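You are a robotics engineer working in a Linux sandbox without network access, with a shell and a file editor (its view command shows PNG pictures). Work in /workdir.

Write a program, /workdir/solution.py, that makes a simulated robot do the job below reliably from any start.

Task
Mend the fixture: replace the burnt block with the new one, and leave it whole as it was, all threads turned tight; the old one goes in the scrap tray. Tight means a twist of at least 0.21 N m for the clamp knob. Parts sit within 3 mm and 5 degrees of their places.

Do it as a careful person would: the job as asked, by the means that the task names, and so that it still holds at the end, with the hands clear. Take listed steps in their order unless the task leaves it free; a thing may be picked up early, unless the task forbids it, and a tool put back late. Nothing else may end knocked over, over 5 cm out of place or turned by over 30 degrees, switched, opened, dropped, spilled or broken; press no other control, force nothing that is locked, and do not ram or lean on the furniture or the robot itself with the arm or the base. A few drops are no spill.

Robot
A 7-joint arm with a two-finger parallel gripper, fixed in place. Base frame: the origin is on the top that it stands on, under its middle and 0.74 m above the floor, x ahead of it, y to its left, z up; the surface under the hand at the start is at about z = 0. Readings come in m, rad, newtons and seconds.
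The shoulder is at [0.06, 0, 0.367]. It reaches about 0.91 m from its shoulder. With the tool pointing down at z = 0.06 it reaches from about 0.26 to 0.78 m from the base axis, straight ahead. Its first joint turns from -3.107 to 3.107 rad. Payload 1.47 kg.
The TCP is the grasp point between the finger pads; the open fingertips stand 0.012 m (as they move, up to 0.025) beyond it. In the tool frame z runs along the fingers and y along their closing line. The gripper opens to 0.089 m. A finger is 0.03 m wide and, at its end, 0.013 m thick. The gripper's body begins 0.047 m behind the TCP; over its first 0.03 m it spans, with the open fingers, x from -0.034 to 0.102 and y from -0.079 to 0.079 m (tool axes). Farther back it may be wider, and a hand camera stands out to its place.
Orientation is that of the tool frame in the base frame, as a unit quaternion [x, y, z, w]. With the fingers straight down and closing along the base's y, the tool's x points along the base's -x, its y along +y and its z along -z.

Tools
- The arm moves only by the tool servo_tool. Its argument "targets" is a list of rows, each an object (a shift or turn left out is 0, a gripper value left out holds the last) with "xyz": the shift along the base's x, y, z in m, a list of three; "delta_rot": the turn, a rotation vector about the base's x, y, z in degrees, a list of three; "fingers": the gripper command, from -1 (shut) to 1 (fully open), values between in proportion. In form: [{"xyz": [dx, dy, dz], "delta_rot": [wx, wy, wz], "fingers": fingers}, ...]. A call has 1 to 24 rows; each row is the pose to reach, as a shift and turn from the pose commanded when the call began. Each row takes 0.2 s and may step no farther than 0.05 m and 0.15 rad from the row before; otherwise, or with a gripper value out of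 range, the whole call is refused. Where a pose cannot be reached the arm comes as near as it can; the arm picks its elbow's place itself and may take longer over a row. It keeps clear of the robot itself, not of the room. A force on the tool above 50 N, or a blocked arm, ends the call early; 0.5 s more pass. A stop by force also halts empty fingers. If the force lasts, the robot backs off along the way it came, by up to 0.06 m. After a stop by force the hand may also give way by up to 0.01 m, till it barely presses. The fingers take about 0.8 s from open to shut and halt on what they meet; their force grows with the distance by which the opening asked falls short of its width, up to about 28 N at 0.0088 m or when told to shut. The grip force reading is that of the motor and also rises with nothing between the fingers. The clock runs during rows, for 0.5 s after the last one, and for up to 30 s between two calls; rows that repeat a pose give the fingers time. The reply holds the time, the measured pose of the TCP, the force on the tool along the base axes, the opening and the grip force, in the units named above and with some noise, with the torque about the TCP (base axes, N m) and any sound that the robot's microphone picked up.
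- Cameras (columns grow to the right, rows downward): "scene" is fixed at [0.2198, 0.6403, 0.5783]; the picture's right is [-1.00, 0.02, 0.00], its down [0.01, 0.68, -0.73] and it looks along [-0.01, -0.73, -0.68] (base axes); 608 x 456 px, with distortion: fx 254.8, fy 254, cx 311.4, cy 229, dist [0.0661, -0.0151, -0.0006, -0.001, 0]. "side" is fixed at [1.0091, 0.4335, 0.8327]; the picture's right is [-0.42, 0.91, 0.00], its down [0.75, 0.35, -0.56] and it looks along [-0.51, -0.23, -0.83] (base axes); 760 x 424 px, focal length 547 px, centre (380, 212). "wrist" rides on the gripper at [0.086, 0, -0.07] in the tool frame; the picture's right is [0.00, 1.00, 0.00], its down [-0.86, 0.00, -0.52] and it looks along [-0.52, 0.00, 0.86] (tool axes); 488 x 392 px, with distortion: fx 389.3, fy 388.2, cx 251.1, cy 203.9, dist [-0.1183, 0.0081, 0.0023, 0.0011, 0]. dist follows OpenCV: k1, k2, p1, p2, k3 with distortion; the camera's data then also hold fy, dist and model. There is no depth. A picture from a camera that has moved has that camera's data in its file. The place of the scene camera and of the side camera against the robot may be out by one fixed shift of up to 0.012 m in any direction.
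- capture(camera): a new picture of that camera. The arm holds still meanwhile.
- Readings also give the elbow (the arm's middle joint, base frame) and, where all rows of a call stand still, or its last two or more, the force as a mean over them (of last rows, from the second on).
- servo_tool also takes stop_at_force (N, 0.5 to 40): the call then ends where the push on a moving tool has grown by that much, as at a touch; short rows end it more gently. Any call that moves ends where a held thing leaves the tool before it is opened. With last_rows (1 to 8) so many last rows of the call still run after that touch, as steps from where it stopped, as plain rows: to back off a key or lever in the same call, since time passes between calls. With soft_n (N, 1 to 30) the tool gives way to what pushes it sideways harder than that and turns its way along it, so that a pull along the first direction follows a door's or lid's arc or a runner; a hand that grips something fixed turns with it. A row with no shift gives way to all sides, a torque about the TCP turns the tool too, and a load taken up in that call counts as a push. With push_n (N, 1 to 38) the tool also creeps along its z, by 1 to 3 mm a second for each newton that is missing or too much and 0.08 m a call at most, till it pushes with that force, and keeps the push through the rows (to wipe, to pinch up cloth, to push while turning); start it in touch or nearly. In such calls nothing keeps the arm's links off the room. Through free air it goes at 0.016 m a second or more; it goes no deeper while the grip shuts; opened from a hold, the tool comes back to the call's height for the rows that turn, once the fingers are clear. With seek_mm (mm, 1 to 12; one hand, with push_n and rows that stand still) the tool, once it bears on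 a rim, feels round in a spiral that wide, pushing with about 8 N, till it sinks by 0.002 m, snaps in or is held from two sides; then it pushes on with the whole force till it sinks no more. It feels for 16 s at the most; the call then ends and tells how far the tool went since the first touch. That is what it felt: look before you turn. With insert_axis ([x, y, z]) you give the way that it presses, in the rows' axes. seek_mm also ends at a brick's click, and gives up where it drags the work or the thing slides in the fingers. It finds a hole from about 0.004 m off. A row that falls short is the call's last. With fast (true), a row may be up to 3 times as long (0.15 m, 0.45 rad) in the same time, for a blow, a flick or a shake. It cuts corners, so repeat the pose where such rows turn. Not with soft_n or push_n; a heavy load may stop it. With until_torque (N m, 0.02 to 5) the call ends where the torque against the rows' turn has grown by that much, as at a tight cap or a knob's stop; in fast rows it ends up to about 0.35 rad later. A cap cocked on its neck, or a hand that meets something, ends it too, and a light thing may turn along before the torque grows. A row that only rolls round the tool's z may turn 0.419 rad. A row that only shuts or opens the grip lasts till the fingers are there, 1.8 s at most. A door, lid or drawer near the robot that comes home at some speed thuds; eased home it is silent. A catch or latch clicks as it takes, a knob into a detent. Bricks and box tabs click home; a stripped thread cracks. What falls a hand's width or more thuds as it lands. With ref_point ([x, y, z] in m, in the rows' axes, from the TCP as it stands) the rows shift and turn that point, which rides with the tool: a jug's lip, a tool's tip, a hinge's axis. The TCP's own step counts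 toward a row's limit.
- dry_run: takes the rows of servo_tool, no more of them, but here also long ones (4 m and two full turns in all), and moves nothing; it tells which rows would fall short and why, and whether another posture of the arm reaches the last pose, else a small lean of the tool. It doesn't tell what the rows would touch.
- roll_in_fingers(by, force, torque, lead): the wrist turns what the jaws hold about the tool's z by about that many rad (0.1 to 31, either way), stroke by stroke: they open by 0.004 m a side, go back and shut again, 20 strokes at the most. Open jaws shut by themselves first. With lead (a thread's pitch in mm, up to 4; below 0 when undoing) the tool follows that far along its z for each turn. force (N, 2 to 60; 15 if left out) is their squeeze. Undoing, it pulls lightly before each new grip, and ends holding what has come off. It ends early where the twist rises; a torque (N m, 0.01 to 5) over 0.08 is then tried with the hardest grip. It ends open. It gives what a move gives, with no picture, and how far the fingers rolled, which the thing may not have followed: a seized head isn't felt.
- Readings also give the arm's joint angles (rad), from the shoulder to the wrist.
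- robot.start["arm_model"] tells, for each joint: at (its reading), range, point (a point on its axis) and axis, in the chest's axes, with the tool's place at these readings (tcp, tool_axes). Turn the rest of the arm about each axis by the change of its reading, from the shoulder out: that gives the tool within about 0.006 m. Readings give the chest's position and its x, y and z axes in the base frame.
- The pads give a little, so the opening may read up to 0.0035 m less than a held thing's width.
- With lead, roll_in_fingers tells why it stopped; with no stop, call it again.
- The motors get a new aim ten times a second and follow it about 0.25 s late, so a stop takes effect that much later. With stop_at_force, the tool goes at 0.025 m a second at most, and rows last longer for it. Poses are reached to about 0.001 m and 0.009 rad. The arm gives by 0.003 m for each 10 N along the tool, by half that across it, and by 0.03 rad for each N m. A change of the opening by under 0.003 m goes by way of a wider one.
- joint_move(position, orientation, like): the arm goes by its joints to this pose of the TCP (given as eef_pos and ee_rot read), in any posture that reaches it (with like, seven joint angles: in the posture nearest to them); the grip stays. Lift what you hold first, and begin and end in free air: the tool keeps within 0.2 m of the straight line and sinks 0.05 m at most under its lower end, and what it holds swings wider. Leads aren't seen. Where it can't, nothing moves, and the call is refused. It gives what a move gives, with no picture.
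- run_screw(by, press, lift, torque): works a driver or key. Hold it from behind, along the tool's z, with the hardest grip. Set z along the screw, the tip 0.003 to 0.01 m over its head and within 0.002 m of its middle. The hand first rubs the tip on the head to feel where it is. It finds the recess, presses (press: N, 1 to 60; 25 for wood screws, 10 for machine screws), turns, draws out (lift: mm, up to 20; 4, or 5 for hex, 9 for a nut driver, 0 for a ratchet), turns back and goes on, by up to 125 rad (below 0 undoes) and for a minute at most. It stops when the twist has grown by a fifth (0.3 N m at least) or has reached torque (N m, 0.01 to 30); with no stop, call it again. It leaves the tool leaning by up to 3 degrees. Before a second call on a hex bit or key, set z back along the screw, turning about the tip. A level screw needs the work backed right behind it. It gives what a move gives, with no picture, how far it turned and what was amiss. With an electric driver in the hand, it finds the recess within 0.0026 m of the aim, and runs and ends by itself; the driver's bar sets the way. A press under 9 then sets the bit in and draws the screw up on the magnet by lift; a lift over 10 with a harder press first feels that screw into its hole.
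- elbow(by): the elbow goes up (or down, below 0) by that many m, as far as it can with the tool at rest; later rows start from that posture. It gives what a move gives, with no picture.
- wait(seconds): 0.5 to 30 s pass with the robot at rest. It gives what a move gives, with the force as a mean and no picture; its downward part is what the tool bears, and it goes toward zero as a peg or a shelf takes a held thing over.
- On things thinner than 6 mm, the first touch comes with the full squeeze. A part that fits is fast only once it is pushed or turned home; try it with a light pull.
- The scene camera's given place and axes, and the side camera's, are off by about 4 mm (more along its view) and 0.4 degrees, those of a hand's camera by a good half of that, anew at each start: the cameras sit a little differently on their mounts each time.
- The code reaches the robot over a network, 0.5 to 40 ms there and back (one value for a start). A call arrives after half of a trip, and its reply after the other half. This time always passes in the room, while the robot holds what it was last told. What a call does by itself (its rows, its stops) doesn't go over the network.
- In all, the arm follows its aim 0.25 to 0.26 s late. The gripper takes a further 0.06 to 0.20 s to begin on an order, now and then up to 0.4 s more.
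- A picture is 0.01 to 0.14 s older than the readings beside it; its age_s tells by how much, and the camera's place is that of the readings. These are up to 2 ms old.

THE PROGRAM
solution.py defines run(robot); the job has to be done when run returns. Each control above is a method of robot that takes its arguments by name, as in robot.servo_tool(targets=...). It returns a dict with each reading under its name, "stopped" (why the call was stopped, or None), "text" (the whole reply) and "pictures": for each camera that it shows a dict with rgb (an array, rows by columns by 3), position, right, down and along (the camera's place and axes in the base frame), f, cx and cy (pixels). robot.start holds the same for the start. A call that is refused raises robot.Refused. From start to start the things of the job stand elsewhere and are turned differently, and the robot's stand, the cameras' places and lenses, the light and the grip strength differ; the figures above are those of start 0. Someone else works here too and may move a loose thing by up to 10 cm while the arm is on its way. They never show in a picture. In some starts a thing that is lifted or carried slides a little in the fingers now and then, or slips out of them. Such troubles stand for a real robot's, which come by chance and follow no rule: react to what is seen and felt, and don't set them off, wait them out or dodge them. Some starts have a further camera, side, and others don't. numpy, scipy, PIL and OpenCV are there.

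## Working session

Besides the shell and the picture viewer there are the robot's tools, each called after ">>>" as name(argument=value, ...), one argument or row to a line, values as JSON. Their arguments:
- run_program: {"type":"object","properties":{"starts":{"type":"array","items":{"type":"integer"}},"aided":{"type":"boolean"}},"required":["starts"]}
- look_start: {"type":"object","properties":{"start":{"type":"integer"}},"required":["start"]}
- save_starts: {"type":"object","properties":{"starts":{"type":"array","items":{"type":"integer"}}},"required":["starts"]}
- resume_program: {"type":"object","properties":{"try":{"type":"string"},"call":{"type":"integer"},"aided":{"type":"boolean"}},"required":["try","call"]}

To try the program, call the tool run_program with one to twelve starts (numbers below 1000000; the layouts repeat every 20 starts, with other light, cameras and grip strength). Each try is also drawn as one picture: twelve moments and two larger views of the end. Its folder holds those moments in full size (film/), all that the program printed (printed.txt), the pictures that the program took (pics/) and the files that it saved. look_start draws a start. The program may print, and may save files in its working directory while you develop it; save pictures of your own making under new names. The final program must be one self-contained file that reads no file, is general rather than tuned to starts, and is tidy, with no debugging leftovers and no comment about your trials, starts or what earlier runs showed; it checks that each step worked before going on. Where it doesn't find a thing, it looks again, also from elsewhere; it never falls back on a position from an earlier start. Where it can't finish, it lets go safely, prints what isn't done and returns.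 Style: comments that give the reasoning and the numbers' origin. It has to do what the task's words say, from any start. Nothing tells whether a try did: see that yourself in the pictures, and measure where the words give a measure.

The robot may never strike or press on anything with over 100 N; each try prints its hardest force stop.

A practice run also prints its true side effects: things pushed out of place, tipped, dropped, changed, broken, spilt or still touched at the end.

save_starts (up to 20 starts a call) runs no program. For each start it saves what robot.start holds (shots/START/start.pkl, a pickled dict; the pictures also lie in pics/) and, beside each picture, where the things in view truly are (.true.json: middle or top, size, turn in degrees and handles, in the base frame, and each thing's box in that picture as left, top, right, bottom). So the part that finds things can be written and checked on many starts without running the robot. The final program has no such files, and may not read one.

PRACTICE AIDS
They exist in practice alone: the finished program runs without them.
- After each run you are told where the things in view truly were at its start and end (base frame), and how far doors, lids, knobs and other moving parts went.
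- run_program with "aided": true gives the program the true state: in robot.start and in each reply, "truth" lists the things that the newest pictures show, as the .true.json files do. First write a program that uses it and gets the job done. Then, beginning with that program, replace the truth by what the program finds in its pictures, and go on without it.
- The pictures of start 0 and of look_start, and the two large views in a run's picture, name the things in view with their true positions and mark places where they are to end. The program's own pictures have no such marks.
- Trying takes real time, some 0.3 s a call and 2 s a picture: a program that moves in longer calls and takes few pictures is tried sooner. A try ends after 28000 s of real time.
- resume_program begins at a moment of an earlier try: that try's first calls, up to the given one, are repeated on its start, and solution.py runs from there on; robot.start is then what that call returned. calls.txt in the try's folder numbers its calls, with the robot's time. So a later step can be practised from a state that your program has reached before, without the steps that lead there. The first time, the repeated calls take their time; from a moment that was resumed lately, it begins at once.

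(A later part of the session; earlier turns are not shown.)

```bash
cd /workdir; sed -n 520,1020p solution.py
```

```text
    return nudged(T, np.r_[0, 0, 0, unit(np.cross(up, UP)) * np.arccos(min(up[2], 1))], shape.middle)


def fit_at_rest(shape, views, T):
    """The plainest pose that explains the pictures: flat on a known floor, else level, else anyhow."""
    if shape is TRAY:
        return fit_pose(shape, views, T, LYING_FLAT, reaches=(12, 8, 5, 3, 2))
    free = fit_pose(shape, views, T, ANY_WAY)
    sunk = max(-shape.lowest(free) / MM, 0)         # nothing is under the bench, so such a fit counts for less
    needed = agreement(shape, views, free) - 0.08 - 0.05 * sunk
    for start in (T, free):
        flat = fit_pose(shape, views, levelled(shape, start), LEVEL)
        trials = [flat]
        if abs(shape.off_floor(flat)) < 4 * MM or shape.lowest(flat) < 0:
            sight = views[-1].pose[:3, 3] - flat[:3, 3]
            on_floor = pose(-shape.off_floor(flat) * sight / sight[2]) @ flat
            trials.insert(0, fit_pose(shape, views, on_floor, LYING_FLAT, reaches=(4, 3, 2)))
        for trial in trials:
            if agreement(shape, views, trial) >= needed:
                return trial
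    return free


def wrong_face(shape, views, T):
    """Top and underside have the same outline; says whether the pictures show the other one than T has up.
    In the mean picture of the marks, less any even slope, a top spans 13 grey levels or more, an underside 1."""
    upright = T[2, 2] > 0
    if not shape.marks.size or abs(T[2, 2]) < 0.7 or (shape is BURNT and upright):
        return False
    spans = []
    for view in views:
        marks = [patch for patch in apply(T, shape.marks * (1, 1, upright)) if view.shows(patch[[0, -1]]).all()]
        if len(marks) >= 3:
            grey = view.rgb.mean(2)
            mean = cv2.remap(grey, view.pixels(marks).astype('f'), None, cv2.INTER_LINEAR).mean(0)
            slope = PATCH + UP
            spans.append(np.ptp(mean - slope @ np.linalg.lstsq(slope, mean, rcond=None)[0]))
    return bool(spans) and (max(spans) > 6) != upright


def colour_share(shape, view, T):
    """The share of the thing's pixels that have its colours, in its worst solid."""
    left = view.open
    eye = apply(inv(T), view.pose[:3, 3])
    distance = [abs(solid.corners[:, 2].mean() - eye[2]) for solid in shape.solids]     # they are stacked along z
    whole = np.count_nonzero(view.silhouette(shape.solids, T) & left)
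    shares = []
    for k in np.argsort(distance):
        drawn = view.silhouette([shape.solids[k]], T) & left
        left = left & ~drawn
        if np.count_nonzero(drawn) > max(0.25 * whole, 30):
            shares.append(np.any([view.masks[colour][drawn] for colour in shape.colours[k]], axis=0).mean())
    return min(shares, default=0.0)


def likeness(shape, views, T):
    """0 to 1: how well both edges and colours bear out the pose."""
    return agreement(shape, views, T) * min(1.0, min(colour_share(shape, view, T) for view in views) / 0.6)


SURE, LIKELY, FAINT = 0.85, 0.55, 0.35      # likeness of a clean match, a usable one, and one worth a second look


def climb(score, T, steps, about):
    """Pattern search for the pose of highest score; steps are rows of shift and turn."""
    best = score(T)
    for scale in (1, 0.5, 0.25):
        for _ in range(12):
            start = best
            for step, sign in itertools.product(steps, (scale, -scale)):
                trial = nudged(T, sign * step, about)
                value = score(trial)
                if value > best:
                    best, T = value, trial
            if best == start:
                break
    return best, T


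def blobs(view, shape, ignore=False):
    """Patches of the shape's colour and about its size: (filled mask, its middle in space)."""
    mask = view.masks[shape.colours[0][0]] & view.open & ~np.asarray(ignore)
    mask = cv2.morphologyEx(mask.astype(np.uint8), cv2.MORPH_OPEN, np.ones((2, 2), np.uint8))
    # The scorch mark cuts the burnt block's orange into pieces, up to 25 mm apart.
    gap = int(np.clip(25 * MM * view.focal[0] / view.pose[2, 3], 3, 61)) if shape is BURNT else 3
    joined = cv2.morphologyEx(mask, cv2.MORPH_CLOSE, np.ones((gap | 1,) * 2, np.uint8))
    for contour in cv2.findContours(joined, cv2.RETR_EXTERNAL, cv2.CHAIN_APPROX_SIMPLE)[0]:
        hull = cv2.convexHull(contour)
        moments = cv2.moments(hull)
        if moments['m00'] < 20:
            continue
        point = view.point_at(np.array([moments['m10'], moments['m01']]) / moments['m00'], shape.middle[2])
        if point is None or norm(point[:2]) > 1.0:      # well out of the arm's reach
            continue
        depth = apply(inv(view.pose), point)[2]
        if 0.25 < moments['m00'] * (depth / view.focal[0]) ** 2 / (shape.size[0] * shape.size[1]) < 4:
            yield cv2.fillConvexPoly(np.zeros_like(mask), hull, 1).view(bool), point


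def fit_blob(shape, view, blob, point, rest=np.eye(4), any_height=False):
    """The pose, lying as in rest, whose silhouette best covers the blob; and their overlap (0 to 1)."""
    area = np.count_nonzero(blob & view.open)

    def overlap(T):
        drawn = view.silhouette(shape.solids, T) & view.open
        both = np.count_nonzero(drawn & blob)
        return both / max(np.count_nonzero(drawn) + area - both, 1)

    T = max((shape.resting(level(0, 0, yaw) @ rest, point[:2]) for yaw in np.arange(24) * 15 * DEG), key=overlap)
    stride = shape.size[0] / 15
    steps = [(stride, 0, 0, 0, 0, 0), (0, stride, 0, 0, 0, 0), (0, 0, 0, 0, 0, 8 * DEG)]
    if any_height:
        steps.append((*(10 * MM * unit(view.pose[:3, 3] - point)), 0, 0, 0))
    return climb(overlap, T, np.array(steps), shape.middle)


def propped_plates(view, point):
    """The likeliest rough poses of the plate near a point. On or against the fixture, its white runs into that of
    the label and the rims; so its face, with the two windows, is sought in every plane that it may lie in."""
    cell = 3 * MM

    def plane(length, width):
        return np.insert(np.mgrid[-length:length + 1, -width:width + 1].T * cell, 2, PLATE.size[2], axis=2)

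    def whiteness(points):
        seen, white = view.sample('white', points)
        return np.where(seen, white, 0.5).astype('f')

    def best(matches, count):
        return [T for _, T in sorted(matches, key=lambda match: -match[0])[:count]]

    face, field = plane(31, 11), plane(55, 35)          # the plate with a rim of 6 mm; and 7 cm all round that
    x, y, _ = np.moveaxis(np.abs(face) / MM, 2, 0)
    weights = np.where((x < 87) & (y < 27) & ~((np.abs(x - POCKET_X) < 16) & (y < 10)), 1, -1.5).astype('f')
    matches = []
    for z, yaw, roll, pitch in grid((0, 15, 30), range(0, 180, 6), (-22, 0, 22), (-25, -12, 0, 12, 25)):
        T = pose(view.point_at(view.pixels(point), z * MM), yaw * DEG * UP) @ pose(turn=(roll * DEG, pitch * DEG, 0))
        _, score, _, at = cv2.minMaxLoc(cv2.matchTemplate(whiteness(apply(T, field)), weights, cv2.TM_CCORR))
        matches.append((score, T @ pose(field[at[::-1]] - face[0, 0])))
    nearer = np.r_[8 * MM * unit(view.pose[:3, 3] - point), 0, 0, 0]
    steps = np.vstack([np.diag([cell, cell, cell, 8 * DEG, 8 * DEG, 2 * DEG]), nearer])
    return best([climb(lambda T: (whiteness(apply(T, face)) * weights).sum(), T, steps, PLATE.middle)
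                 for T in best(matches, 8)], 3)


def sightings(shape, views, ignore):
    """Rough poses of all that could be the shape lying on the bench, the likeliest first."""
    found = []
    ring = along_loop(rectangle(*(shape.size[:2] + 80 * MM), 0), 10 * MM)[0]
    for view in views:
        for blob, point in blobs(view, shape, ignore(view)):
            overlap, T = fit_blob(shape, view, blob, point)
            seen, mat = view.sample('mat', apply(T, ring))      # the leaflet's drawings have no mat round them
            if overlap > 0.4:
                found.append((overlap + mat.sum() / max(seen.sum(), 1) / 2 + seen.mean() / 4, T))
    return [T for _, T in sorted(found, key=lambda entry: -entry[0])]


# ---------------------------------------------------------------- the bench from above

BENCH_CORNER, BENCH_SIZE = np.array([-0.45, -0.95]), np.array([1.55, 1.9])    # the arm's reach, and a margin


def bench_cells(cell):
    return np.moveaxis(np.indices((BENCH_SIZE / cell).astype(int)), 0, -1) * cell + BENCH_CORNER


def bench_map(views, colour, z, cell):
    """For each cell of the bench, whether some view shows the colour at the height z there."""
    points = np.insert(bench_cells(cell), 2, z, axis=2)
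    return np.any([view.sample(colour, points)[1] for view in views], axis=0)


def bench_outline(views):
    """The mat's hull, as a tall solid: walls stand only beyond it."""
    cell = 10 * MM
    mat = cv2.erode(bench_map(views, 'mat', 0, cell).astype(np.uint8), np.ones((5, 5), np.uint8))     # drops specks
    points = np.vstack([bench_cells(cell)[mat > 0] / MM, circle(400, 0)[:, :2]])    # the robot stands on it, too
    return Solid(np.vstack([np.insert(points, 2, z, axis=1) for z in (-3000, 3000)]))


def match_pattern(views, pattern, cell, yaws, bias=lambda cells, yaw: 0):
    """The best score of a pattern of (colour, weight, points in mm), and the level pose that has it."""
    pad = int(np.ceil(max(norm(points[:, :2], axis=1).max() for *_, points in pattern) * MM / cell))
    layers = [(np.pad(bench_map(views, colour, z * MM, cell), pad) * np.float32(weight / len(points)),
               points[points[:, 2] == z] * MM)
              for colour, weight, points in pattern for z in np.unique(points[:, 2])]
    cells = bench_cells(cell)
    rows, columns = cells.shape[:2]
    best = -np.inf, None
    for yaw in yaws:
        total = np.zeros((rows, columns), 'f')
        for image, points in layers:
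            for i, j in (apply(level(0, 0, yaw), points)[:, :2] / cell).round().astype(int) + pad:
                total += image[i:i + rows, j:j + columns]
        total = cv2.blur(total, (3, 3)) + bias(cells, yaw)      # the blur picks the middle of a plateau
        if total.max() > best[0]:
            best = total.max(), level(*cells.reshape(-1, 2)[total.argmax()], yaw)
    return best


def find_fixture(view):
    """A white frame with a dark knob and two windows, as an island on the mat; the score is 1 at most."""
    frame = np.vstack([grid((-78, -62, -46, -30, 30, 46, 62, 78), (-21, 21), (KNOB_SEAT,)),
                       grid((-82, 82), (-10, 10), (KNOB_SEAT,))])
    dark = np.vstack([grid((-POCKET_X - 6, -POCKET_X + 6, POCKET_X - 6, POCKET_X + 6), (0,), (PLATE_SEAT + 6,)),
                      grid((-7, 7), (-7, 7), (68,))])
    island = grid(np.linspace(-85, 85, 7), (-36, 0, 36), (POCKET_FLOOR,))
    shore = along_loop(rectangle(260, 140, 0), 30)[0]
    pattern = [('white', 0.5, frame), ('white', -0.3, dark), ('mat', -0.7, island), ('red', -0.7, island),
               ('mat', 0.5, shore)]
    return match_pattern([view], pattern, 4 * MM, np.arange(0, 180, 5) * DEG)


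def find_leaflet(views, fixture):
    """The leaflet: printed paper, no mat within its outline, and mat all round its foot."""
    board = np.array([(x, -95 + 0.575 * z, z) for x, z in grid(np.linspace(-198, 198, 11), (12, 70, 130, 190, 250))])
    foot = grid(np.linspace(-198, 198, 11), (-85, 0, 85), (0,))
    pattern = [('mat', -2.0, np.vstack([board, foot])), ('mat', 1.0, along_loop(rectangle(446, 219, 0), 20)[0]),
               ('print', 0.6, board)]

    def facing_away(cells, yaw):        # it is there to be read at work
        return -0.3 * (unit(fixture[:2, 3] - cells) @ (np.sin(yaw), -np.cos(yaw)) < 0.2)

    return match_pattern(views, pattern, 8 * MM, np.arange(0, 360, 3) * DEG, facing_away)


# ---------------------------------------------------------------- the arm's build

class Trouble(Exception):
    """A step went wrong in a way that a new look and a new try may mend."""


class Stuck(Exception):
    """The job can't go on."""


# From the robot's data sheet and arm model.
SHOULDER = np.array([0.06, 0.0, 0.367])
UPPER_ARM, FOREARM = 0.2977, 0.3512
WRIST_BACK, WRIST_ASIDE = 0.247, 0.076      # the wrist's centre, from the TCP
REACH = 0.635           # shoulder to wrist; the stretched arm has 0.649
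FOLDED = 0.16           # the same, with the elbow 0.1 rad from its end
NEAREST = 0.21          # the TCP from the shoulder's axis; only low down can leaning fingers get nearer
TWIST = 2.65            # the last joint ends at 3.05 rad
FULL_OPENING = 0.089
HIGH = 0.37             # TCP height at which the fingertips are 8 cm over the leaflet, the tallest thing
# The robot's own column and the overhanging plate of its stand, the latter as the side camera shows it.
STAND = [box(320, 355, 0, 100, y=42), box(150, 150, 0, 450, x=60)]
# A mast stands on that plate's rear left corner. The arm's middle needs this much room from the mast's:
# 25 mm for the mast, 60 mm for a link, and 40 mm that the controller keeps between them.
MAST, MAST_ROOM = np.array([-0.112, 0.17]), 0.125
# The hand as balls (x, y, z, radius; mm, tool frame): body, camera, side box, wrist.
HAND = np.array([(0, 0, -85, 46), (0, 48, -72, 32), (0, -48, -72, 32), (45, 0, -80, 36), (78, 0, -85, 34),
                 (92, 0, -58, 16), (-35, 0, -95, 35), (0, 0, -140, 52), (0, 0, -195, 55), (0, 0, -247, 60)]) * MM
# The forearm as balls (from the wrist toward the elbow, to the arm's right, radius; mm): it is cranked.
FOREARM_BALLS = np.array([(0, -10, 62), (0, 60, 67), (45, 55, 62), (90, 45, 60), (160, 20, 65)]) * MM


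def bearing(point):
    return np.arctan2(point[1], point[0] - SHOULDER[0])


def radius(point):
    return norm(point[:2] - SHOULDER[:2])


def outward(point):
    return unit((point - SHOULDER) * (1, 1, 0))


def leaning_out(point, angle):
    """The turn that swings the fingers, at that point, away from the robot."""
    return pose(turn=angle * np.cross(outward(point), UP))


def wrist_centre(T):
    along, out = T[:3, 2], outward(T[:3, 3])
    return T[:3, 3] - WRIST_BACK * along - WRIST_ASIDE * unit(out - along * (out @ along))


def elbow_above(wrist):
    """Where the elbow is when it is as high as it can be."""
    span = min(norm(wrist - SHOULDER), UPPER_ARM + FOREARM)
    way = unit(wrist - SHOULDER)
    ahead = (UPPER_ARM ** 2 - FOREARM ** 2 + span ** 2) / (2 * span)
    return SHOULDER + ahead * way + np.sqrt(max(UPPER_ARM ** 2 - ahead ** 2, 0)) * unit(UP - way * way[2])


def forearm_centres(T, elbow=None):
    wrist = wrist_centre(T)
    back = unit((elbow_above(wrist) if elbow is None else elbow) - wrist)
    return wrist + FOREARM_BALLS[:, :2] @ (back, unit(np.cross(back, T[:3, 2])))


def wrist_bend(T):
    """The tool's angle to the forearm's axis, in the arm's plane and across it.
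    That axis dips 12.75 degrees more than the line from the elbow."""
    wrist = wrist_centre(T)
    out = outward(wrist)
    tool, forearm = (np.arctan2(-way[2], way @ out) for way in (T[:3, 2], wrist - elbow_above(wrist)))
    return tool - forearm - 12.75 * DEG, abs(np.arcsin(T[:3, 2] @ np.cross(UP, out)))


def mast_gap(T):
    return norm(np.linspace(elbow_above(wrist_centre(T)), T[:3, 3], 15)[:, :2] - MAST, axis=1).min() - MAST_ROOM


def stretch(T):
    return norm(wrist_centre(T) - SHOULDER)


def in_reach(T):
    """T, moved toward the shoulder's axis or away from it as far as the arm needs."""
    while stretch(T) > REACH and radius(T[:3, 3]) > 2 * NEAREST:
        T = pose(-2 * MM * outward(T[:3, 3])) @ T
    while stretch(T) < FOLDED:
        T = pose(2 * MM * outward(T[:3, 3])) @ T
    return T


def lean_and_twist(T):
    """The tool's lean (a rotation vector, in axes that turn with the arm) and the last joint's angle."""
    local = (pose(turn=(0, 0, -bearing(T[:3, 3]))) @ T)[:3, :3]
    lean = unit(np.cross(-UP, local[:, 2])) * np.arccos(np.clip(-local[2, 2], -1, 1))
    return lean, wrapped(-heading(pose(turn=-lean)[:3, :3] @ local))


def tool_pose(point, twist, lean=(0, 0, 0)):
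    """The inverse of lean_and_twist."""
    return level(*point[:2], bearing(point), point[2]) @ pose(turn=lean) @ pointing_down((0, 0, 0), np.pi - twist)


def backed_off(T, by):
    return T @ pose((0, 0, -by))


def straight(A, B, stride=0.03):
    """Poses from A to B (without A), close enough together to be rows of one move."""
    turn = turn_between(A, B)
    count = int(max(norm(B[:3, 3] - A[:3, 3]) / stride, norm(turn) / 0.12)) + 1
    return [nudged(A, np.r_[B[:3, 3] - A[:3, 3], turn] * (k + 1) / count) for k in range(count)]


def arc(A, B, twist, height, bulge):
    """Poses from A to B: up to the height, round the shoulder's axis, and down.
    The twist runs on from the last joint's reading, so that it never meets its end."""
    def polar(T):
        return np.r_[bearing(T[:3, 3]), radius(T[:3, 3]), np.r_[lean_and_twist(T)]]

    start, end = polar(A), polar(B)
    start[-1] = twist + wrapped(start[-1] - twist)
    count = int(max(norm(B[:2, 3] - A[:2, 3]) / 0.02, abs(end[-1] - start[-1]) / 0.2, 2))
    straightens = wrist_bend(A)[0] * wrist_bend(B)[0] < 0      # with a sideways lean the wrist would flip there
    nearest = np.interp(height, (0.1, 0.3), (NEAREST, NEAREST + 0.06))      # higher up, the hand is beside the column
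    corners = [A]
    for share in np.linspace(0, 1, count + 1):
        angle, far, *lean, twist = start + share * (end - start)
        if straightens:
            lean[0] = np.interp(share, (0, 0.3, 0.7, 1), (start[2], 0, 0, end[2]))
        far = max(far + bulge * np.sin(np.pi * share), nearest)
        point = np.array([SHOULDER[0] + far * np.cos(angle), far * np.sin(angle), height])
        corners.append(in_reach(tool_pose(point, twist, lean)))
    corners.append(B)
    return [T for a, b in zip(corners, corners[1:]) for T in straight(a, b)]


def finger_points(opening):
    """Points on both fingers; at the tips so close together that no wall of the tray fits between."""
    tip, half = fingertip(opening) / MM, opening / 2 / MM
    finger = np.vstack([grid(np.linspace(-15, 15, 7), np.linspace(half, half + 13, 4), (tip,)),
                        grid((-15, 0, 15), (half, half + 13), (tip - 14,)),
                        grid((-16, 16), (half + 30,), (tip - 30, tip - 50))]) * MM
    return np.vstack([finger, finger * (1, -1, 1)])


class Arm:
    """The robot's controls, in terms of tool poses."""

    def __init__(self, robot):
        self.robot = robot
        self.note(robot.start)
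        self.mount = inv(self.tool) @ camera_pose(robot.start['pictures']['wrist'])
        self.correction = np.eye(4)         # the true hand camera, in the frame of the stated one
        self.before = self.tool             # where the last move began
        self.grip = None                    # the held thing's pose in the tool frame

    def note(self, reply):
        self.reply = reply
        self.tool = pose(reply['eef_pos'], Rotation.from_quat(reply['ee_rot']).as_rotvec())
        self.opening = reply['width']
        self.joints = reply['joint angles']
        self.twist = self.joints[-1]
        return reply['stopped']

    def do(self, control, **arguments):
        """Call a control; returns why it stopped, or None."""
        try:
            return self.note(getattr(self.robot, control)(**arguments))
        except self.robot.Refused as refusal:
            raise Trouble(f'{control} was refused: {refusal}')

    def view(self, picture):
        return View(picture, self.mount, self.correction, self.opening)

    def picture(self, camera):
        return self.robot.capture(camera=camera)['pictures'][camera]

    def follow(self, path, **options):
        """Run the poses as rows. They count from the measured pose, which makes up for any sag."""
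        start = self.before = self.tool
        for first in range(0, len(path), 24):
            leg = path[first:first + 24]
            rows = [{'xyz': (T[:3, 3] - start[:3, 3]).tolist(), 'delta_rot': (turn_between(start, T) / DEG).tolist()}
                    for T in leg]
            stopped = self.do('servo_tool', targets=rows, **options)
            if stopped:
                return stopped
            start = leg[-1]
        return None

    def feel_to(self, goal, force):
        """A slow straight move that ends at a touch; says whether it did."""
        return bool(self.follow(straight(self.tool, goal, 5 * MM), stop_at_force=force))

    def settle(self, goal, about=(0, 0, 0), force=6):
        """Bring a point of the tool frame to within 0.45 mm: a single move misses by up to 1 mm."""
        for _ in range(7):
            miss, askew = apply(goal, about) - apply(self.tool, about), norm(turn_between(self.tool, goal))
            if norm(miss[:2]) < 0.45 * MM and abs(miss[2]) < 0.8 * MM and askew < 0.6 * DEG:
                break
            if self.feel_to(goal, force):
                break

    def set_opening(self, opening):
        self.do('servo_tool', targets=[{'fingers': float(np.clip(2 * opening / FULL_OPENING - 1, -1, 1))}])

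    def raise_elbow(self):
        """Clearances are reckoned with the elbow up; swung aside, it could meet the leaflet or a wall."""
        for allowed in (3 * MM, 15 * MM, 15 * MM):
            if self.elbow_droop() > allowed:
                self.do('elbow', by=float(self.elbow_droop() + 3 * MM))

    def elbow_droop(self):
        return elbow_above(wrist_centre(self.tool))[2] - self.reply['elbow'][2]

    def swing(self, T, like):
        """Go to T by the joints, in the posture nearest to these angles."""
        orientation = Rotation.from_matrix(T[:3, :3]).as_quat().tolist()
        self.do('joint_move', position=T[:3, 3].tolist(), orientation=orientation, like=np.array(like).tolist())


# ---------------------------------------------------------------- the bench

class Thing:
    def __init__(self, name, shape, T=None):
        self.name, self.shape, self.pose = name, shape, T
        self.cramped = []       # places (xy) where it could be had only with a makeshift grip
        self.shaky = False      # whether it has slid in the fingers, or could not be made out there
        self.misses = 0         # how often it has not gone into its seat
        self.doubted = {}       # for each check, whether it held things up last time

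    def in_doubt(self, check, passed):
        """A failed check calls for a fresh start. If it then fails again, the picture is at fault (the hand's
        shade dulls colours and edges), and the work goes on by feel."""
        self.doubted[check] = not passed and not self.doubted.get(check)
        return self.doubted[check]


PLAY = 10 * MM          # between each open finger and the thing
MAP_CELL = 5 * MM


def map_index(xy):
    cells = np.clip(((xy - BENCH_CORNER) / MAP_CELL).round(), 0, (BENCH_SIZE / MAP_CELL).astype(int) - 1)
    return tuple(np.moveaxis(cells.astype(int), -1, 0))


class Bench:
    """What stands where, and how the hand gets about among it."""

    def __init__(self, robot):
        self.arm = Arm(robot)
        self.cameras = [name for name in robot.start['pictures'] if name != 'wrist']
        self.overviews = [View(robot.start['pictures'][name]) for name in self.cameras]
        self.overviews.append(self.arm.view(robot.start['pictures']['wrist']))
        self.outline = bench_outline(self.overviews)
        self.frame = None                   # the pose of the fixture's base
        self.leaflet = Thing('leaflet', LEAFLET)
        self.tray = Thing('scrap tray', TRAY)
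        self.knob = Thing('knob', KNOB)
        self.plate = Thing('guide plate', PLATE)
        self.burnt = Thing('burnt block', BURNT)
        self.sound = Thing('sound block', BLOCK)
        self.new = Thing('new block', BLOCK)
        self.parts = [self.knob, self.plate, self.burnt, self.sound, self.new]
        self.things = self.parts + [self.tray, self.leaflet]
        self.held = None
        self.free = np.zeros(bench_cells(MAP_CELL).shape[:2], bool)     # where bare mat was seen
        self.failed = []                    # tool poses that led to trouble
```

```bash
cd /workdir; sed -n 1020,1500p solution.py
```

```text
    # -- room

    def solids(self, things):
        """(solid, pose) of the fixture's base and of those things that lie at a known place."""
        placed = [(solid, thing.pose) for thing in things if thing.pose is not None and thing is not self.held
                  for solid in thing.shape.walls]
        return placed + [(solid, self.frame) for solid in FRAME if self.frame is not None]

    def clearance(self, poses, opening=None, empty=False):
        """Over these tool poses: the least gap at the fingers and the load, and that at the hand and forearm."""
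        fine = finger_points(self.arm.opening if opening is None else opening)
        if self.held and not empty:
            fine = np.vstack([fine, apply(self.arm.grip, self.held.shape.points)])
        centres = np.array([np.vstack([apply(T, fine), apply(T, HAND[:, :3]), forearm_centres(T)]) for T in poses])
        distance = centres[..., 2].copy()
        for solid, T in self.solids(self.things):
            distance = np.minimum(distance, solid.distance(apply(inv(T), centres)))
        hand = np.s_[:, :-len(FOREARM_BALLS)]       # the arm itself keeps its links off its stand
        for solid in STAND:
            distance[hand] = np.minimum(distance[hand], solid.distance(centres[hand]))
        room = distance[:, len(fine):] - np.r_[HAND[:, 3], FOREARM_BALLS[:, 2]]
        return distance[:, :len(fine)].min(), min(room.min(), *map(mast_gap, poses))

    def overhang(self, T):
        """How far the hand stands out over the bench's outline."""
        return (self.outline.distance(apply(T, HAND[:, :3])) + HAND[:, 3]).max()

    def effort(self, T, opening=None, gap=0.8 * MM, empty=False):
        """What speaks against a tool pose; infinite where it can't be taken."""
        lean, twist = lean_and_twist(T)
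        if not FOLDED < stretch(T) < REACH or abs(twist) > TWIST or (radius(T[:3, 3]) < NEAREST and T[2, 3] > 0.1):
            return np.inf
        fine, room = self.clearance([T], opening, empty)
        if fine < gap or room < 0:
            return np.inf
        tried = sum(1.5 * (1 - apart / 0.08) for F in self.failed       # what failed will fail close by, too
                    if (apart := norm(T[:3, 3] - F[:3, 3])) < 0.08 and norm(turn_between(T, F)) < 20 * DEG)
        # A sideways lean uses up travel of the last joint; with the wrist nearly straight, it may flip it over.
        bend, sideways = wrist_bend(T)
        flips = sideways > max(8 * DEG, 3 * bend) or bend < 0 and norm(lean) > 15 * DEG
        return (0.1 * abs(twist - self.arm.twist) + max(abs(twist) + 1.2 * sideways - 2, 0) + norm(lean) + 1.5 * flips
                + max(1 - room / (30 * MM), 0) + max(self.overhang(T) / 0.1, 0) + tried)

    def ways_to(self, goal):
        """Paths to the goal, the lowest first: what slips from low down stays upright and near."""
        arm = self.arm
        if norm(goal[:3, 3] - arm.tool[:3, 3]) < 0.12 and norm(turn_between(arm.tool, goal)) < 15 * DEG:
            yield straight(arm.tool, goal)
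        lowest = max(arm.tool[2, 3], goal[2, 3])
        heights = [lowest + by for by in (0, 0.02, 0.04, 0.07, 0.12, 0.2) if lowest + by < HIGH] + [max(HIGH, lowest)]
        bulges = {bulge: abs(bulge) / 2 for bulge in (0, -0.03, -0.06, 0.06, -0.14, 0.14)}
        if self.held:                   # keep it 10 cm in from the bench's edge
            for bulge in bulges:
                way = np.array(arc(arm.tool, goal, arm.twist, lowest, bulge))[:, :3, 3]
                bulges[bulge] += max(self.outline.distance(way).max() + 0.1, 0)
        for height, bulge in sorted(itertools.product(heights, bulges), key=lambda way: way[0] + bulges[way[1]]):
            yield arc(arm.tool, goal, arm.twist, height, bulge)

    def clear_way(self, goal):
        """The first path that is as clear as its ends; failing that, the clearest, if any will do. However tight
        the ends are, the fingers and the load keep 10 mm in between: else the stud could pass between two rows."""
        ends = [self.arm.tool, goal]
        wanted = np.minimum(self.clearance(ends), 15 * MM) - 1.5 * MM
        path, best = None, -np.inf
        for way in self.ways_to(goal):
            gaps = self.clearance(way)
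            between = [T for T in way if all(norm((T - end)[:2, 3]) > 10 * MM or norm(turn_between(end, T)) > 10 * DEG
                                             for end in ends)]
            spare = min(*(gaps - wanted), self.clearance(between)[0] - 10 * MM if between else 0)
            if min(gaps) >= min(*wanted, 5 * MM) and spare > best + 0.5 * MM:
                path, best = way, spare
                if spare > -0.5 * MM:
                    break
        return path

    def travel(self, goal):
        arm = self.arm
        path = self.clear_way(goal)
        stopped = self.go_along(path + [goal]) if path else 'no way there is clear'     # a last row to come to rest
        self.check_load()
        if stopped or norm(arm.tool[:3, 3] - goal[:3, 3]) > 6 * MM or norm(turn_between(arm.tool, goal)) > 3 * DEG:
            self.failed.append(goal)
            if not path:
                self.step_out()
            raise Trouble(f'the hand did not get to {goal[:3, 3].round(3)}: {stopped or "it fell short"}')
        arm.raise_elbow()
        if arm.elbow_droop() > 25 * MM and self.forearm_room() < 30 * MM:
            self.failed += [goal] * 3
            raise Trouble('the elbow will not go up, and the forearm has too little room')

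    def forearm_room(self):
        centres = forearm_centres(self.arm.tool, self.arm.reply['elbow'])
        return min(((solid.distance(apply(inv(T), centres)) - FOREARM_BALLS[:, 2]).min()
                    for solid, T in self.solids(self.things)), default=np.inf)

    def go_along(self, path):
        """The hand feels its way with a load that may not be where it is thought to be;
        and near the mat's edge, 2 cm beyond the outline, where a wall may stand."""
        arm = self.arm
        shaky = bool(self.held and self.held.shaky)
        for wary, leg in itertools.groupby(path, lambda T: shaky or self.overhang(T) > 15 * MM):
            stopped = arm.follow(list(leg), **({'stop_at_force': 10} if wary else {}))
            if stopped:
                self.check_load()
                arm.feel_to(straight(arm.tool, arm.before, 0.02)[0], 15)
                return stopped
        return None

    def step_out(self):
        """Hemmed in, the hand goes a few centimetres to where it has most room."""
        arm = self.arm
        least = min(*self.clearance([arm.tool]), 5 * MM) - 1.5 * MM
        ways = [straight(arm.tool, in_reach(pose(step) @ arm.tool), 0.01)
                for step in grid((-40, 0, 40), (-40, 0, 40), (15,)) * MM]
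        ways = [way for way in ways if min(self.clearance(way)) > least]
        self.go_along(max(ways, key=lambda way: sum(self.clearance(way[-1:])), default=[]))

    def rise(self):
        """Up to where nothing is in the way. Close to its column the arm first goes outward; close to
        the mast it can't rise far, so there it also goes ahead, once the fingers are higher than the leaflet."""
        arm = self.arm
        point = arm.tool[:3, 3]
        if radius(point) < 0.28 and point[2] < 0.25:
            way_out = straight(arm.tool, pose((0.3 - radius(point)) * outward(point) + 0.04 * UP) @ arm.tool)
            if min(self.clearance(way_out)) > 0:
                arm.follow(way_out)
        lack = max(HIGH - arm.tool[2, 3], 0)
        goals = [in_reach(pose((ahead, 0, lack)) @ arm.tool) for ahead in np.arange(0, 0.3, 0.02)]
        goal = next((T for T in goals if mast_gap(T) > 0), goals[0])
        if goal is not goals[0]:
            arm.follow(straight(arm.tool, raised(arm.tool, max(lack - 0.07, 0))))
        arm.follow(straight(arm.tool, goal))
        self.check_load()

    def unwind(self, limit):
        """Joints 5 and 7, or 1 and 3, can get wound against each other till one has no travel left.
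        Straight moves don't undo that; a move by the joints, high over the bench, does."""
        arm = self.arm
        twist = np.clip(lean_and_twist(arm.tool)[1], -2, 2)
        if abs(arm.joints[4]) > max(limit, 2):
            self.rise()
            for lean in (0, 30, 50):        # the straighter the wrist ends, the less the tool strays on the way
                with contextlib.suppress(Trouble):
                    if arm.tool[2, 3] > HIGH - 0.1 and abs(arm.joints[4]) > 2:
                        goal = in_reach(tool_pose(arm.tool[:3, 3], twist, (0, -lean * DEG, 0)))
                        arm.swing(goal, [*arm.joints[:4], 0, 1 - lean * DEG, twist])
            self.check_load()
        if abs(arm.joints[2]) > limit:
            self.travel(tool_pose(self.over_bench(0.41), twist))     # the upper arm is plumb there: nothing else moves
            arm.swing(arm.tool, [bearing(arm.tool[:3, 3]), 0, 0, *arm.joints[3:]])

    def check_load(self):
        """Notice an empty hand, and note that the thing is to be sought below it."""
        if self.held and (self.arm.opening < 8 * MM or self.arm.reply['grasp_force'] < 2):
            self.lose()

    def lose(self):
        thing, self.held = self.held, None
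        T = self.arm.tool @ self.arm.grip
        back = (self.arm.before - self.arm.tool)[:2, 3]         # the arm runs on some 6 cm before it stops
        thing.pose = thing.shape.resting(level(0, 0, heading(T)), T[:2, 3] + unit(back) * min(norm(back), 0.06))
        raise Trouble(f'the {thing.name} has slipped out of the fingers')

    # -- looking

    def look(self, at=None):
        """A picture of the hand camera; whatever else is known to be there may hide edges of the thing looked at."""
        view = self.arm.view(self.arm.picture('wrist'))
        if self.held and self.held is not at:
            view.cover(self.held.shape.solids, view.tool @ self.arm.grip)
        if not self.held:
            self.free |= bench_map([view], 'mat', 0, MAP_CELL)
            self.free &= ~bench_map([view], 'orange', 0.01, MAP_CELL) & ~bench_map([view], 'red', 0.01, MAP_CELL)
        if at and at is not self.held:
            view.screens += self.solids([thing for thing in self.things if thing is not at])
        return view

    def viewpoint(self, point, distance, unlike=()):
        """Go where the point shows just above the fingers (24 degrees off the tool's axis, from the camera),
        that far beyond the TCP; and from another side than in the given views."""
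        camera = self.arm.mount[:3, 3]

        def aimed(twist, lean, far):
            beside = camera[0] - (far - camera[2]) * np.tan(24 * DEG)
            return tool_pose(point, twist, (0, -lean * DEG, 0)) @ pose((-beside, 0, -far))

        def effort(T):
            alike = sum(norm(turn_between(view.tool, T)) < 70 * DEG for view in unlike)
            return self.effort(T, gap=15 * MM) + 5 * norm(T[:3, 3] - point) + alike

        leans = (0, 12, 25, 40) if radius(point) > 0.3 else (0, 12, -15, -30)       # degrees outward
        best = min((aimed(twist, lean, distance + farther) for lean in leans for farther in (0, 0.05, 0.15)
                    for twist in [self.arm.twist, *np.arange(-150, 151, 30) * DEG]), key=effort)
        if effort(best) == np.inf:
            raise Trouble(f'there is no room to look at {point.round(3)}')
        self.travel(best)

    def lookalikes(self, thing, view):
        """The pixels of other things that have this one's colour, and of the leaflet, which pictures every part."""
        others = {'orange': [self.burnt, self.sound, self.new], 'black': [self.burnt]}
        mask = np.zeros_like(view.open)
        for other in others.get(thing.shape.colours[0][0], []) + [self.leaflet]:
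            if other is not thing and other is not self.held and other.pose is not None:
                mask |= view.silhouette(other.shape.solids, other.pose, grow=2)
        return mask

    def recognise(self, thing, views, guess):
        """The likeness and pose of the best match in the pictures, starting from the guess."""
        shape = thing.shape

        def fitted(T):
            T = fit_at_rest(shape, views, T)
            taken = any(other.pose is not None and norm(other.pose[:3, 3] - T[:3, 3]) < 8 * MM
                        for other in self.parts if other is not thing and other.shape.solids is shape.solids)
            borne = -6 < shape.lowest(T) / MM < STUD_TOP + 15        # neither sunk nor afloat, as far as one view tells
            score = likeness(shape, views, T) if borne and not taken else 0
            score *= 0.6 if wrong_face(shape, views, T) else 1
            return score, T

        def plausible(match):
            """Things mostly stand upright, and on something. What shows few edges fits easily:
            a block's underside, or a thing that is mostly outside the picture."""
            score, T = match
            upright = (0.05 if shape is PLATE and abs(T[2, 2]) > 0.9 else 0.2) * (tilt(T) < 30 * DEG)
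            shown = views[-1].inside(views[-1].pixels(apply(T, shape.points)), 0).mean()
            return score * min(shown / 0.6, 1) * (1 + upright + 0.1 * (abs(shape.off_floor(T)) < MM))

        matches = [fitted(guess)]
        if matches[0][0] < SURE:
            for blob, point in blobs(views[-1], shape, self.lookalikes(thing, views[-1])):
                covers = [fit_blob(shape, views[-1], blob, point, rest, any_height=True) for rest in shape.rests]
                matches += [fitted(T) for overlap, T in covers if overlap > 0.5]
            if shape is PLATE:
                matches += [fitted(T @ face) for T in propped_plates(views[-1], apply(guess, shape.middle))
                            for face in (np.eye(4), shape.upended)]
        score, T = max(matches, key=plausible)
        if 0.2 < score < SURE:          # it may lean on something
            matches += [fitted(nudged(T, np.r_[0, 0, 0, sign * 17 * DEG * T[:3, axis]], shape.middle))
                        for axis in range(3) if abs(T[2, axis]) < 0.8 for sign in (1, -1)]
        score, T = max(matches, key=plausible)
        if shape.marks.size and (tilt(T) > 45 * DEG or 0.2 < score < SURE):
            matches.append(fitted(T @ shape.upended))
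        score, T = max(matches, key=plausible)
        swapped = thing.pose is not None and T[:3, 0] @ thing.pose[:3, 0] < 0      # both ends look alike: keep them
        return score, T @ level(0, 0, np.pi * swapped)

    def over_bench(self, far):
        """The point high over the bench, that far from the shoulder's axis, that is farthest from its edges."""
        points = [apply(level(SHOULDER[0], 0, angle), (far, 0, HIGH)) for angle in np.arange(-110, 111, 5) * DEG]
        return min(points, key=self.outline.distance)

    def sweep(self):
        """Look over the whole bench from high up; yields the new views from each place."""
        self.rise()
        for far in (0.45, 0.32, 0.62):
            views = self.ring_of_views(self.over_bench(far), HIGH)
            yield views + [View(self.arm.picture(name)) for name in self.cameras]

    def guesses(self, thing):
        """Where to seek a thing: where it was, then round there from higher up, then everywhere."""
        def seen_in(views):
            return sightings(thing.shape, views, lambda view: self.lookalikes(thing, view))[:3]

        if thing.pose is not None:
            yield thing.pose
            self.viewpoint(thing.pose[:3, 3], 0.3)
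            yield from seen_in([self.look()])
        for views in self.sweep():
            yield from seen_in(views)

    def locate(self, thing):
        """Find the thing and measure it from close by; returns the views that show it.
        One view tells its height poorly, so unless it plainly lies flat on a floor, two are taken."""
        shape = thing.shape
        distance = 0.17 if thing is self.tray else 0.13 if thing is self.plate else 0.10
        if self.arm.opening < 0.05:         # shut fingers would hide it
            self.arm.set_opening(0.06)
        for T in self.guesses(thing):
            views = []
            for _ in range(3):
                aim = apply(T, shape.middle)
                try:
                    self.viewpoint(aim, distance, unlike=views[-1:])
                except Trouble:
                    break
                views = views[-1:] + [self.look(thing)]
                score, T = self.recognise(thing, views[-1:], T)
                if score < FAINT:
                    break
                centred = norm(apply(T, shape.middle) - aim) < 30 * MM
                flat = tilt(T) < 1 * DEG and (shape.is_round or abs(shape.off_floor(T)) < 0.5 * MM)
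                if score >= SURE and centred and flat:
                    thing.pose = T
                    return views[-1:]
                if len(views) == 2:
                    score, both = self.recognise(thing, views, T)
                    if score >= LIKELY:
                        thing.pose = both
                        return views
        raise Stuck(f'the {thing.name} is nowhere to be seen')

    def survey(self):
        """Find everything before anything is taken apart."""
        self.arm.set_opening(FULL_OPENING)
        self.rise()
        self.arm.raise_elbow()
        self.unwind(0.7)
        for views in itertools.chain([self.overviews], self.sweep()):
            score, T = max((find_fixture(view) for view in views), key=lambda match: match[0])
            if score > 0.6 and self.survey_from(T):
                break
        else:
            raise Stuck('the fixture is nowhere to be seen')
        self.inspect()
        for thing in (self.tray, self.new):
            found = sightings(thing.shape, self.overviews, lambda view: view.silhouette(FIXTURE.solids, self.frame, 6))
            thing.pose = found[0] if found else None
            if thing.pose is None:
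                self.locate(thing)

    def ring_of_views(self, centre, height, aside=0.0):
        """Four views, a quarter turn apart. aside (m) shifts them toward the camera's side, and to the
        left and right in turn: without that, a roll of the camera would pass for a turn of the thing."""
        views = []
        for k, twist in enumerate(np.array([-135, -45, 45, 135]) * DEG * (1 if self.arm.twist < 0 else -1)):
            T = in_reach(tool_pose(np.r_[centre[:2], height], twist) @ pose((aside, aside * (-1) ** k, 0)))
            while min(self.clearance([T])) < 15 * MM and T[2, 3] < HIGH:
                T = in_reach(raised(T, 0.02))
            self.travel(T)
            views.append(self.look())
        return views

    def survey_from(self, guess):
        """Look all round from above the supposed fixture; says whether it is the fixture."""
        views = self.ring_of_views(guess[:3, 3], HIGH)
        score, T = max((find_fixture(view) for view in views[:2]), key=lambda match: match[0])
        found = score > 0.6 and self.calibrate(views, T)
        self.overviews = self.overviews + views
        self.outline = bench_outline(self.overviews)
        if found:
            self.leaflet.pose = fit_pose(LEAFLET, views, find_leaflet(self.overviews, self.frame)[1], LYING_FLAT)
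        return found

    def seat(self, height, x=0):
        return self.frame @ pose((x * MM, 0, height * MM))

    def calibrate(self, views, guess):
        """Measure the fixture and the camera's mount; says whether that worked. Everything else hangs on it, so a
        fit must match most edges (a true one has 0.8 or more), and leave the camera within 3 spreads of its aim."""
        for view in views:
            view.screens += [(solid, raised(guess, KNOB_SEAT * MM)) for solid in KNOB.solids]
        T, correction = fit_mount(views, guess)
        if agreement(FIXTURE, views, T) < 0.65 or norm(turn_between(np.eye(4), correction)) > 3 * MOUNT_ERROR[-1]:
            for view in views:
                view.pose = view.given @ self.arm.correction
            return False
        self.frame, self.arm.correction = T, correction
        self.plate.pose, self.knob.pose = self.seat(PLATE_SEAT), self.seat(KNOB_SEAT)
        return True

    def inspect(self):
        """Measure the fixture finely from close by, and see which of its blocks is burnt."""
        views = self.ring_of_views(self.frame[:3, 3], 0.17, 0.035)
        if not self.calibrate(views, self.frame):
            raise Trouble('the fixture could not be measured')
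        orange = {x: self.orange_in_window(views, x) for x in (-POCKET_X, POCKET_X)}
        self.pocket = min(orange, key=orange.get)
        if orange[self.pocket] > 0.3 or orange[-self.pocket] < 0.5:
            raise Trouble('it is not plain which block is burnt')
        self.burnt.pose, self.sound.pose = self.seat(POCKET_FLOOR, self.pocket), self.seat(POCKET_FLOOR, -self.pocket)

    def orange_in_window(self, views, x):
        points = apply(self.seat(POCKET_FLOOR + 20, x), grid(np.linspace(-9, 9, 5), (-3, 0, 3), (0,)) * MM)
        seen, orange = np.hstack([np.array(view.sample('orange', points)) & view.shows(points) for view in views])
        return orange.sum() / max(seen.sum(), 1)


# ---------------------------------------------------------------- handling

# The hand's lean about its closing line (above 0 the camera goes up) at which it clears the bench.
LEAN_RANGE = (-35 * DEG, 56 * DEG)


def proper_grip(shape, yaw=0.0):
    """The tool, in the thing's frame: square over its middle, closing across its width."""
    return pointing_down((0, 0, shape.tips + fingertip(shape.size[1])), yaw)


def seat_cost(shape, k):
    """A part fits in any of its seats, but the plate goes back the way round that it was if the arm allows."""
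    return 1.5 * k * (shape is PLATE)


def setting_down(shape, grip, slack=12 * DEG):
    """The tool's orientation that sets a held thing down upright, or else as near to that as a quarter turn
    allows; and how many quarter turns it will then lack. By slack, it may be left to settle by itself."""
    if abs(grip[1, 2]) > 0.7:       # held by top and foot; the plate, on its edge, lies down from 13 degrees on
        return pointing_down((0, 0, 0), 0) @ pose(turn=(-25 * DEG * np.sign(grip[1, 2]) * (shape is PLATE), 0, 0)), 1
    pitch = np.arctan2(grip[0, 2], -grip[2, 2])
    options = [(abs(quarters), abs(lean), lean) for quarters in (-2, -1, 0, 1, 2)
               for lean in [pitch + quarters * np.pi / 2] if abs(lean - np.clip(lean, *LEAN_RANGE)) < slack]
    quarters, _, lean = min(options)
    return pointing_down((0, 0, 0), 0) @ pose(turn=(0, np.clip(lean, *LEAN_RANGE), 0)), quarters


def makeshift_grips(shape, T):
    """Grips (tool pose, width, cost) for a thing that lies toppled, askew or out of straight reach."""
    if shape.is_round:
        across = np.arctan2(T[2, 1], T[2, 0]) + np.pi / 2
        lines = [(apply(level(0, 0, across + k * 30 * DEG), (1, 0, 0)), shape.size[1]) for k in range(12)]
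        lines += [(sign * UP, shape.size[2]) for sign in (1, -1)]       # for when it has rolled up against something
    else:
        axes = (1, 2) if shape is PLATE else (0, 1)
        lines = [(sign * np.eye(3)[k], shape.size[k]) for k in axes for sign in (1, -1)]
    shifts = np.insert(grid(*[np.arange(-24, 25, 1.5) * MM] * 2), 1, 0, axis=1)
    for (line, width), lean in itertools.product(lines, (0, 8, -8, 15, -15, 25, -25, 35, -35, 45, 55)):
        y = T[:3, :3] @ line
        if abs(y[2]) > np.sin(28 * DEG):
            continue
        z = unit(y * y[2] - UP)
        tool = np.eye(4)
        tool[:3] = np.c_[np.cross(y, z), y, z, apply(T, shape.middle if line[2] else shape.handle.mean(0))]
        tool = backed_off(tool @ pose(turn=(0, lean * DEG, 0)), fingertip(width))
        grip = inv(tool) @ T
        later, quarters = setting_down(shape, grip, 3 * DEG)        # the rest of the slack is for slips and errors
        # Shift the pads to cover most of the handle, yet stay off the bench both now and when setting down.
        tips = np.vstack([finger_points(width), finger_points(width + 2 * PLAY)])
        now, then = (apply(R, tips)[:, 2].min() + shifts @ R[2, :3] - shape.lowest(R @ grip) for R in (tool, later))
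        off_pad = np.abs(apply(grip, shape.handle)[None] - shifts[:, None] - (fingertip(width) - 14 * MM) * UP)
        covered = ((off_pad[..., 0] < 15 * MM) & (off_pad[..., 2] < 14 * MM)).mean(1)       # a pad is 30 by 28 mm
        # Higher or to one side, they may clear the tray's floor or the fixture's base.
        for margin, aside in grid((2, 7, POCKET_FLOOR + 1), (0, -7, 7, -14, 14)) * MM:
            merit = (covered - 40 * np.abs(shifts[:, 0] - aside)) * (now > margin) * (then > 2 * MM)
            if merit.max() > 0.15:
                cost = 3 + 5 * quarters - 2 * merit.max() + 50 * abs(aside) + 2 * abs(line[2])
                yield tool @ pose(shifts[merit.argmax()]), width, cost
    if shape is PLATE and tilt(T) < 50 * DEG:       # by its bridge, from inside its recesses: needs no room round it
        for yaw in (-90 * DEG, 90 * DEG):
            yield T @ pointing_down((0, 0, 8 * MM + fingertip(BRIDGE * MM)), yaw), BRIDGE * MM, 2


def distinct(grips):
    """The cheapest of these grips for each orientation of the tool."""
    dearest_first = sorted(grips, key=lambda grip: -grip[-1])
    return {tuple(grip[0][:3, :3].round(2).ravel()): grip for grip in dearest_first}.values()


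class Hands(Bench):
    """Picking things up and putting them down."""

    def grip_effort(self, tool, width):
        return max(self.effort(backed_off(tool, by), width + 2 * PLAY, empty=True) for by in (0, 0.03))

    def choose_grip(self, thing, seats):
        """The best grip, if any, as (tool pose, width): the proper one if it can be had, and can then reach a seat."""
        shape, T = thing.shape, thing.pose
        options = []
        if tilt(T) < 20 * DEG:
            for yaw in np.arange(0, 360, 30 if shape.is_round else 180) * DEG:
                grip = proper_grip(shape, yaw)
                awkward = [2 * (abs(lean_and_twist(seat @ grip)[1]) > TWIST - 0.1) + seat_cost(shape, k)
                           for k, seat in enumerate(seats)]
                options.append((T @ grip, shape.size[1], min(awkward, default=0)))

        def effort(option):
            tool, width, cost = option
            return cost + self.grip_effort(tool, width)

        best = min(options, key=effort, default=None)
        if best is None or effort(best) > 2.5:
            best = min(options + list(makeshift_grips(shape, T)), key=effort, default=None)
        if best is None or effort(best) == np.inf:
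            return None
        if tilt(T) < 20 * DEG and not any(best is option for option in options):
            thing.cramped.append(T[:2, 3])
        return best[:2]

    def distance_to_others(self, thing, T):
        """How far the thing, lying at T, would be from everything else, as seen from above."""
        outline = apply(T, thing.shape.points) * (1, 1, 0) + 2 * MM * UP
```

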